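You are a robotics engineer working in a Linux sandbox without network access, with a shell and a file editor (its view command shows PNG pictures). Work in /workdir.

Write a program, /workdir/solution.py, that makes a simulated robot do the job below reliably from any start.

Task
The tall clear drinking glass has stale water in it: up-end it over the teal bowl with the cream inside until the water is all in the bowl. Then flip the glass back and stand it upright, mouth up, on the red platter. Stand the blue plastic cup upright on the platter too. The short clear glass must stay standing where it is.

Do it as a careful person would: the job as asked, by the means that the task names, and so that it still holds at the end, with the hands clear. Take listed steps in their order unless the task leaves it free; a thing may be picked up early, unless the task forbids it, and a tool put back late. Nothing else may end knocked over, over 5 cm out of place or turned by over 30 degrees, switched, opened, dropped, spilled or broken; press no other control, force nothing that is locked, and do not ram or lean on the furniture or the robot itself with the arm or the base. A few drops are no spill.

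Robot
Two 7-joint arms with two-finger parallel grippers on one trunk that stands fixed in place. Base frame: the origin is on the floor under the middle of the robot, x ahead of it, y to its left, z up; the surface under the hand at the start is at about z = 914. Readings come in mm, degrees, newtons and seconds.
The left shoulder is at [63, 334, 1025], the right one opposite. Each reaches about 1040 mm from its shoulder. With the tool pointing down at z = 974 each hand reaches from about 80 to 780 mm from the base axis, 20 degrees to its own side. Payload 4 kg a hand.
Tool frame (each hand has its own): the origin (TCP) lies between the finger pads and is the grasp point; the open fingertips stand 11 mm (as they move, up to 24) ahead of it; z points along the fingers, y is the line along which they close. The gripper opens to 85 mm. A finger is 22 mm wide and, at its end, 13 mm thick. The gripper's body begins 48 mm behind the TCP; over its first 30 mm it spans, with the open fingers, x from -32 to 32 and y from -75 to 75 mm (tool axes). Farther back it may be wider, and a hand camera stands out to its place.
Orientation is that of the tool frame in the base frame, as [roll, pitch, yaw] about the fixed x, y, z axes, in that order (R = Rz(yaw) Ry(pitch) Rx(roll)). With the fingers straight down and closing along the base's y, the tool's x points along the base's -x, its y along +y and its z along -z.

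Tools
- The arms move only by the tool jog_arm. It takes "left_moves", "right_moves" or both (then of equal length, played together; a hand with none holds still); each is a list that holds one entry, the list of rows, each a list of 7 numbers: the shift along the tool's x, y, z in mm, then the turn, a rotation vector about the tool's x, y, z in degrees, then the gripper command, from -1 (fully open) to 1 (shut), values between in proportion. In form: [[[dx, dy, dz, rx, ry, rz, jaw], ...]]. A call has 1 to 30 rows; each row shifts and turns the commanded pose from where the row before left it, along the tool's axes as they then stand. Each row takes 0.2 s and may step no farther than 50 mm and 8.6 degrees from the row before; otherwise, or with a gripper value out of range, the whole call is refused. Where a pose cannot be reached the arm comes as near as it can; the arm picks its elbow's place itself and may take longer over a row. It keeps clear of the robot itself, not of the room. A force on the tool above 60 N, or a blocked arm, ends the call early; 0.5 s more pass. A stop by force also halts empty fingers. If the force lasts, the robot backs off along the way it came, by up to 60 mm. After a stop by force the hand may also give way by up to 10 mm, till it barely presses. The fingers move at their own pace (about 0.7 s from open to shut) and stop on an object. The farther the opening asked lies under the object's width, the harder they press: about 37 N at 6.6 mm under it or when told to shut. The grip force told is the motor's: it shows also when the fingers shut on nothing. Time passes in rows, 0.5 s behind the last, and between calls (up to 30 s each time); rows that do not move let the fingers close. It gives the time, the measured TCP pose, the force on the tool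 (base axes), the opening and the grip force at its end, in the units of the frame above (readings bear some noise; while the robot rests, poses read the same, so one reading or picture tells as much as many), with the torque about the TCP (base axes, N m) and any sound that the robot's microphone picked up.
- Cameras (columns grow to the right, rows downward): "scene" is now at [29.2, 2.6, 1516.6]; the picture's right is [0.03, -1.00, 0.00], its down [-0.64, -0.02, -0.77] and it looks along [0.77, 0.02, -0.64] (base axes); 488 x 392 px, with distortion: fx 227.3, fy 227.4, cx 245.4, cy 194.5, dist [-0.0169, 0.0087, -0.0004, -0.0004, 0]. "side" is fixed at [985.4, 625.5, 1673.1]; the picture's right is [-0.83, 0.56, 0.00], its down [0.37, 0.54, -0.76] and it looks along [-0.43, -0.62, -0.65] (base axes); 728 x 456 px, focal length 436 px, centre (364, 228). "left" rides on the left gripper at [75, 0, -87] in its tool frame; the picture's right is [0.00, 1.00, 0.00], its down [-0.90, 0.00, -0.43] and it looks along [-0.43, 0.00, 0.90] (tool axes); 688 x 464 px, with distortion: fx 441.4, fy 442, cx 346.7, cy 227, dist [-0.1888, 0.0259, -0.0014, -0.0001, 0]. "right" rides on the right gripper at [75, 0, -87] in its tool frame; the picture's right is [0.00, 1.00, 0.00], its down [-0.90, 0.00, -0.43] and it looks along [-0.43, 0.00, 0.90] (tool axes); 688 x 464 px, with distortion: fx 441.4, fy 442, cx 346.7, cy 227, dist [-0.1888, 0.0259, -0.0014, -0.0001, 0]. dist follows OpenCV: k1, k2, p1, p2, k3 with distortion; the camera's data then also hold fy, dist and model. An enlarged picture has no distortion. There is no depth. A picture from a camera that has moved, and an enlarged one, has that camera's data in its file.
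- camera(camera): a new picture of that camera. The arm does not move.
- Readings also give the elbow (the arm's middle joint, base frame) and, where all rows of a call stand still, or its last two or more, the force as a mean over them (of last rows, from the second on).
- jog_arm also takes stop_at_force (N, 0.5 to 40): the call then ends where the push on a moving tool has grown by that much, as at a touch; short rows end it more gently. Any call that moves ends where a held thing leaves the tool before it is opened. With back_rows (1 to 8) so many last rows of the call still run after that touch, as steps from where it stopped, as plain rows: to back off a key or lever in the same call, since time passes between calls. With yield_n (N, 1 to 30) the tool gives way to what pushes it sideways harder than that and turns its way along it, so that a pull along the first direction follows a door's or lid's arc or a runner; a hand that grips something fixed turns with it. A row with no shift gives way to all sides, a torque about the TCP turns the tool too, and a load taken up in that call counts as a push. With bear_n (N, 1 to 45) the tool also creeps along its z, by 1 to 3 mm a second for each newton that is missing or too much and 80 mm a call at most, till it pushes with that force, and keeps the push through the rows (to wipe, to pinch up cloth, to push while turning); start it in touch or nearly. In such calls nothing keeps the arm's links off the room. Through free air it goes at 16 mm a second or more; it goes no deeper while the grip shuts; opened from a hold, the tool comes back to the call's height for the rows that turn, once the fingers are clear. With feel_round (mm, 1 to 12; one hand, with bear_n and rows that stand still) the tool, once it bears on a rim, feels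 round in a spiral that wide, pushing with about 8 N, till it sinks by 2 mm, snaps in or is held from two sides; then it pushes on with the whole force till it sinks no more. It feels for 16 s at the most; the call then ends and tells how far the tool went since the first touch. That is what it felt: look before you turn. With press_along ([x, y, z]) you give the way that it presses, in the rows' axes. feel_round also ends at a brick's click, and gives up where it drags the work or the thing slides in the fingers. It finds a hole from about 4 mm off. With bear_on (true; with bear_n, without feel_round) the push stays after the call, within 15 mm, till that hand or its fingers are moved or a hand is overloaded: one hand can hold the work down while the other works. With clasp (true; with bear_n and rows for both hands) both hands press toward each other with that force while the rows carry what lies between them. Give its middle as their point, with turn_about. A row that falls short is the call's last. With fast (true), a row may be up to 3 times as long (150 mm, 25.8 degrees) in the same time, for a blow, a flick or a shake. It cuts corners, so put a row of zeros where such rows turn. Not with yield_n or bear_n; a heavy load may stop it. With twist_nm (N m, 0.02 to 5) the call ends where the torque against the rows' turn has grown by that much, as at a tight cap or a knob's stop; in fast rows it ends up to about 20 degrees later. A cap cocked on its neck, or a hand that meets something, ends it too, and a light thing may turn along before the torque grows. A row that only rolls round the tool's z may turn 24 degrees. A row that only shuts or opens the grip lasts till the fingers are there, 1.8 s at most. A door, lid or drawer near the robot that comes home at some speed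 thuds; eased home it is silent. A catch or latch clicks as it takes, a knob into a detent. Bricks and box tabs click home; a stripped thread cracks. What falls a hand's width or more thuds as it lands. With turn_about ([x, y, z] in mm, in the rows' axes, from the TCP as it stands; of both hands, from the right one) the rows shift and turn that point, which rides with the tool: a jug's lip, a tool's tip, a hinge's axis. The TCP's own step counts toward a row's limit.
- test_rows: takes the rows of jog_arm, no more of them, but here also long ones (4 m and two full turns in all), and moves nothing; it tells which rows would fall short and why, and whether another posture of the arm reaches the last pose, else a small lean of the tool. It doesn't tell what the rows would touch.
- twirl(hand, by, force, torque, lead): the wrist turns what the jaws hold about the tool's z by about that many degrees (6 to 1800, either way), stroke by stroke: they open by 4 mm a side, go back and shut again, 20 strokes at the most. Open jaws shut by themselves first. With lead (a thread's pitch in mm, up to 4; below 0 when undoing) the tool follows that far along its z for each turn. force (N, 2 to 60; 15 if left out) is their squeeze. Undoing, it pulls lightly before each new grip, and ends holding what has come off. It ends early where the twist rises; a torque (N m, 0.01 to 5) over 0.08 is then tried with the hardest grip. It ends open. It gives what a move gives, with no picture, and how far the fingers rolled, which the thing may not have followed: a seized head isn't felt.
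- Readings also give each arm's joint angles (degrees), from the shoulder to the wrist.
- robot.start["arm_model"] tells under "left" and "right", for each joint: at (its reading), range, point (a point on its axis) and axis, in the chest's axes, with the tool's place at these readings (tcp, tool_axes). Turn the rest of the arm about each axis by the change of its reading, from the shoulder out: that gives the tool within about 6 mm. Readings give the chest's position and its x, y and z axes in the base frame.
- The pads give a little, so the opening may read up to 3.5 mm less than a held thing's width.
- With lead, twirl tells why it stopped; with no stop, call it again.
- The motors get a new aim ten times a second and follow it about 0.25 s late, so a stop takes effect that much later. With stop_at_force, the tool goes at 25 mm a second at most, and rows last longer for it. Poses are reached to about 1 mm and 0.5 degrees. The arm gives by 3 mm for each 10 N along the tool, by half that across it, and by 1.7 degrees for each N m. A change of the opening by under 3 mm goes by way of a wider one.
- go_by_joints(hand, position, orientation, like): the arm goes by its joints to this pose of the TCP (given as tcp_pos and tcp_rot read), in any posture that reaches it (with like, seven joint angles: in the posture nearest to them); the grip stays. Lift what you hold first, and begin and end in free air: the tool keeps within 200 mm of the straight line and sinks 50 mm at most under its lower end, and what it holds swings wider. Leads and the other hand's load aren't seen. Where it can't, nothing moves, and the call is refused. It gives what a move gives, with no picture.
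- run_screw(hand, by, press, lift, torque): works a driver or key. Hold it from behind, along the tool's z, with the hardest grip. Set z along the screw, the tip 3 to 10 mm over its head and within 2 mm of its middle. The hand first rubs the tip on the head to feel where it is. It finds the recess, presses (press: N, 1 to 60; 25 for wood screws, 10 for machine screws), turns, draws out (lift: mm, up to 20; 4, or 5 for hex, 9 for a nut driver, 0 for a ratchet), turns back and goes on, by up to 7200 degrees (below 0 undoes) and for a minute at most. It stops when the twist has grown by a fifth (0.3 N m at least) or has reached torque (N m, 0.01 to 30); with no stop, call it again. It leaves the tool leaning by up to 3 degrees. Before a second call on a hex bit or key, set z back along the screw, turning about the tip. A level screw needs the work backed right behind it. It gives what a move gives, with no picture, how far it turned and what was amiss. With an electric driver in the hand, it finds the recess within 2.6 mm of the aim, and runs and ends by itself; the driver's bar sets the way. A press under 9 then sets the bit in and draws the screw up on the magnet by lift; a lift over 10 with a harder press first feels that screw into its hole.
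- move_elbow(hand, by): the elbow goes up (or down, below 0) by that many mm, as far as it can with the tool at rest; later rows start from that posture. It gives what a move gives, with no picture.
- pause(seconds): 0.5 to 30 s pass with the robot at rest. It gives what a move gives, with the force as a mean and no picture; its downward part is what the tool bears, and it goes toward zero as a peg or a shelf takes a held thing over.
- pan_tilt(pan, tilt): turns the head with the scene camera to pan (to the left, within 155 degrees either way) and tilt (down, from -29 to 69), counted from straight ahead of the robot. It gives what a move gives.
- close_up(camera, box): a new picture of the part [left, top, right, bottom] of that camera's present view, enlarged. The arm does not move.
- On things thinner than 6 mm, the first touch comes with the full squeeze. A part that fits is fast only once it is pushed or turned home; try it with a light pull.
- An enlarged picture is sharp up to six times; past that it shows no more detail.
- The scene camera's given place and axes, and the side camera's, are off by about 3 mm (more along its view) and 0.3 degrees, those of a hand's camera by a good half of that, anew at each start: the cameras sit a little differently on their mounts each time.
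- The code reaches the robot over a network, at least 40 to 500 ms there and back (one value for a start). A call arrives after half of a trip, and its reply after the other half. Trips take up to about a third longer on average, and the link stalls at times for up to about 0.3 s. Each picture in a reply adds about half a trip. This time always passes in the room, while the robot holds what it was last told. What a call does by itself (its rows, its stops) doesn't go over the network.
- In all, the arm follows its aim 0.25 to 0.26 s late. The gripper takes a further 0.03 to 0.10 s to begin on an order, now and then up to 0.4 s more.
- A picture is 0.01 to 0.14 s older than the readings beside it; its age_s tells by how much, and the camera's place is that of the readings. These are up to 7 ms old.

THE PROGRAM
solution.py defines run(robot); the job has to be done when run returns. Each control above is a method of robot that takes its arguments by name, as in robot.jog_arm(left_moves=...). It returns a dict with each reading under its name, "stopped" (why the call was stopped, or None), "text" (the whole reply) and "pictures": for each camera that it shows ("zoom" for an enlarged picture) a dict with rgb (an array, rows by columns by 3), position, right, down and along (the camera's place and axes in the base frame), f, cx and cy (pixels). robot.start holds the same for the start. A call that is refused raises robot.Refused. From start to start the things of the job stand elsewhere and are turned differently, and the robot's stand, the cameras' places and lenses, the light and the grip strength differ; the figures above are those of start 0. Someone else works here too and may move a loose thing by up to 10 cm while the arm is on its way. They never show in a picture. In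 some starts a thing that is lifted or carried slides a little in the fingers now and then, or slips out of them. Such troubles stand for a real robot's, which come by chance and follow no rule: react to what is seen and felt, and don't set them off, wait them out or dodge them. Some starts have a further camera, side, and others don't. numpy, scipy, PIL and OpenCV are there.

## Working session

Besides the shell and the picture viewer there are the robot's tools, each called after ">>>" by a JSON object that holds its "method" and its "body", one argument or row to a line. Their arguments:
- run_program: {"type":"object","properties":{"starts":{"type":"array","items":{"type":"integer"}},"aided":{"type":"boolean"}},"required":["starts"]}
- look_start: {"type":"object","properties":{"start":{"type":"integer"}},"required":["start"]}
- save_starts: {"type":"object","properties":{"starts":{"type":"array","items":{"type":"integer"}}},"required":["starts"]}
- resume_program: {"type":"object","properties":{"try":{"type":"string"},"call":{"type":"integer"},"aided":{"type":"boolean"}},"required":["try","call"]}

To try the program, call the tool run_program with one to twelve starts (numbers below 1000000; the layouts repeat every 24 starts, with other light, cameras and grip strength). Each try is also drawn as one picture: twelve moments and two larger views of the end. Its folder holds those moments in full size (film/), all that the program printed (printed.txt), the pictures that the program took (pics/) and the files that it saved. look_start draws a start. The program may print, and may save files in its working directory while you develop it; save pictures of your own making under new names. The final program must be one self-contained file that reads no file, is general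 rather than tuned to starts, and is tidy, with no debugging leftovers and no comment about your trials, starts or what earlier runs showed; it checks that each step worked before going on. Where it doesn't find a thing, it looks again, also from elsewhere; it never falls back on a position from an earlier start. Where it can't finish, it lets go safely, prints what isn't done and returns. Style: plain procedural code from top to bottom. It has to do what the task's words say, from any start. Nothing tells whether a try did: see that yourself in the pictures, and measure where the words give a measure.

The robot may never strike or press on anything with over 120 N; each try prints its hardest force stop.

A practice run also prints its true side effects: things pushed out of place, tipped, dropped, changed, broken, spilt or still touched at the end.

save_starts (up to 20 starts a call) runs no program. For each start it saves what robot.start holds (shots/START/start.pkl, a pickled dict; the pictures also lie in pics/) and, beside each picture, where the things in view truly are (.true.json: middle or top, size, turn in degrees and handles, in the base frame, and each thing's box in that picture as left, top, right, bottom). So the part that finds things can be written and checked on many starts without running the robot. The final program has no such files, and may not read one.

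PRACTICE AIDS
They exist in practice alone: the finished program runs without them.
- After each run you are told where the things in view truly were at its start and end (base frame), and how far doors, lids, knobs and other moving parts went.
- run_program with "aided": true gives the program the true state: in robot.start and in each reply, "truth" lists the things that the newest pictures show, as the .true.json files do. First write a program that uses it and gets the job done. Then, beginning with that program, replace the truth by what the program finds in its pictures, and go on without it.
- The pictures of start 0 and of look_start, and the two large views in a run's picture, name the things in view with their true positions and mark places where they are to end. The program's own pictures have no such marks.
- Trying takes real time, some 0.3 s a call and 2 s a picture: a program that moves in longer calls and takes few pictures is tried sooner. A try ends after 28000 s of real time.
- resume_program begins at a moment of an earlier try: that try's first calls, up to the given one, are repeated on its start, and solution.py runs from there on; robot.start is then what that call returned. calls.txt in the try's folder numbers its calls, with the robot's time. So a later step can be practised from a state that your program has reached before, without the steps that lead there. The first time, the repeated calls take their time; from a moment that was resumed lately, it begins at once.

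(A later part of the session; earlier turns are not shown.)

View /workdir/pics/holds.png

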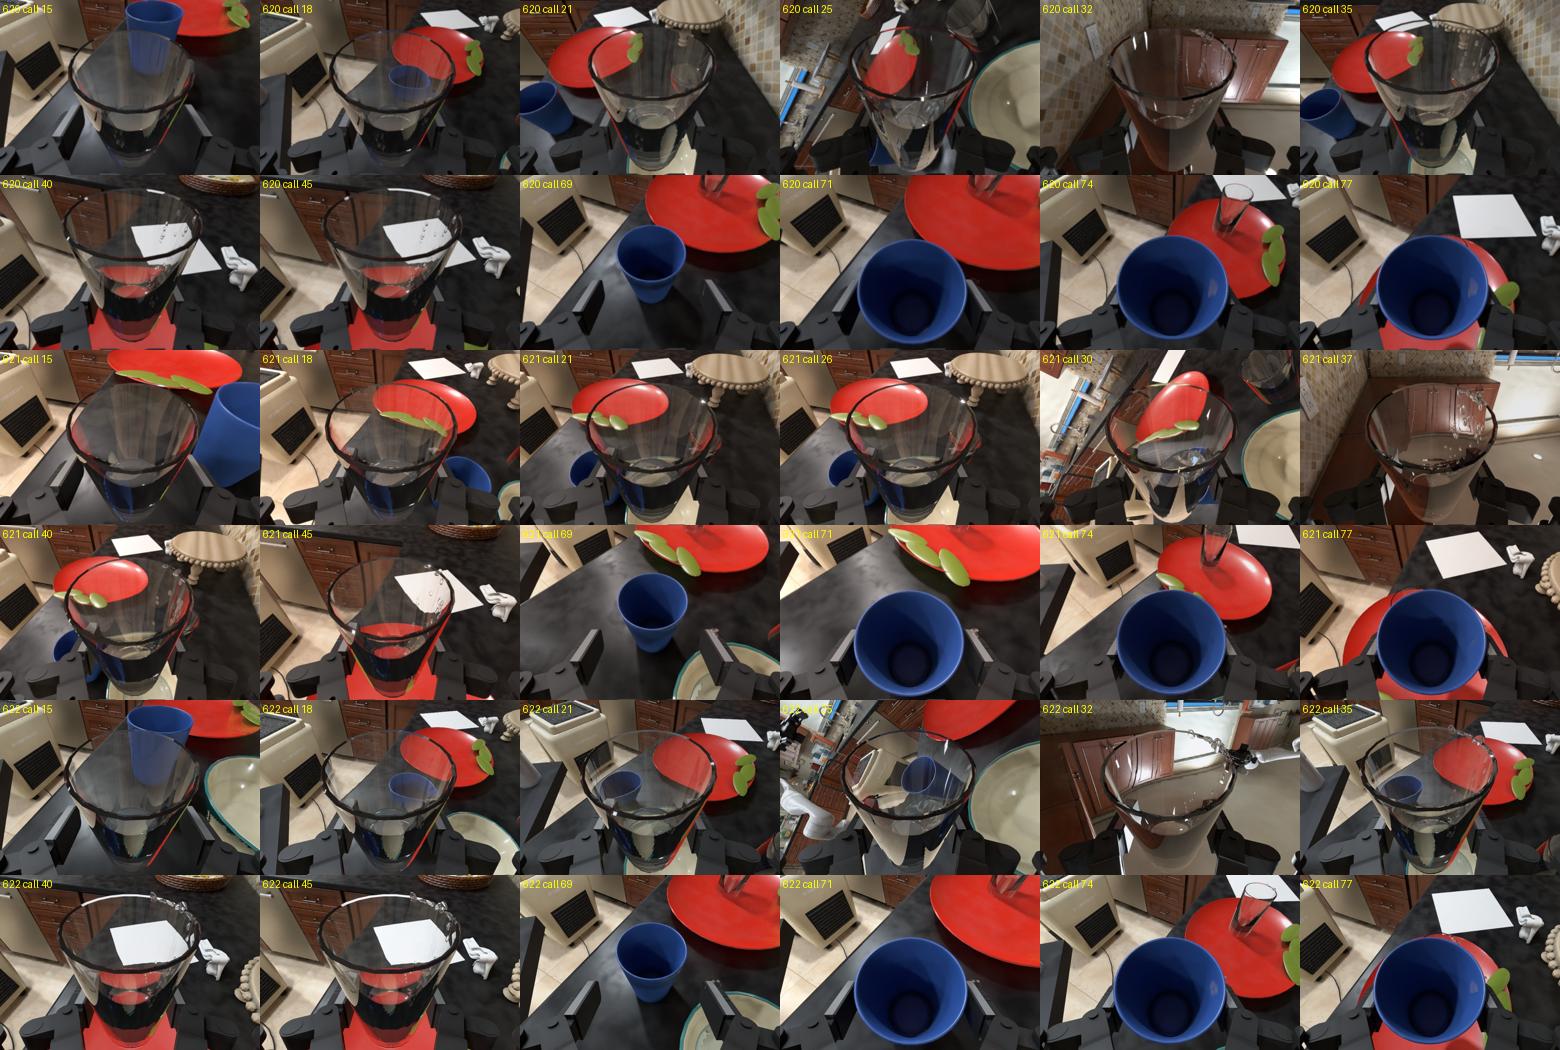

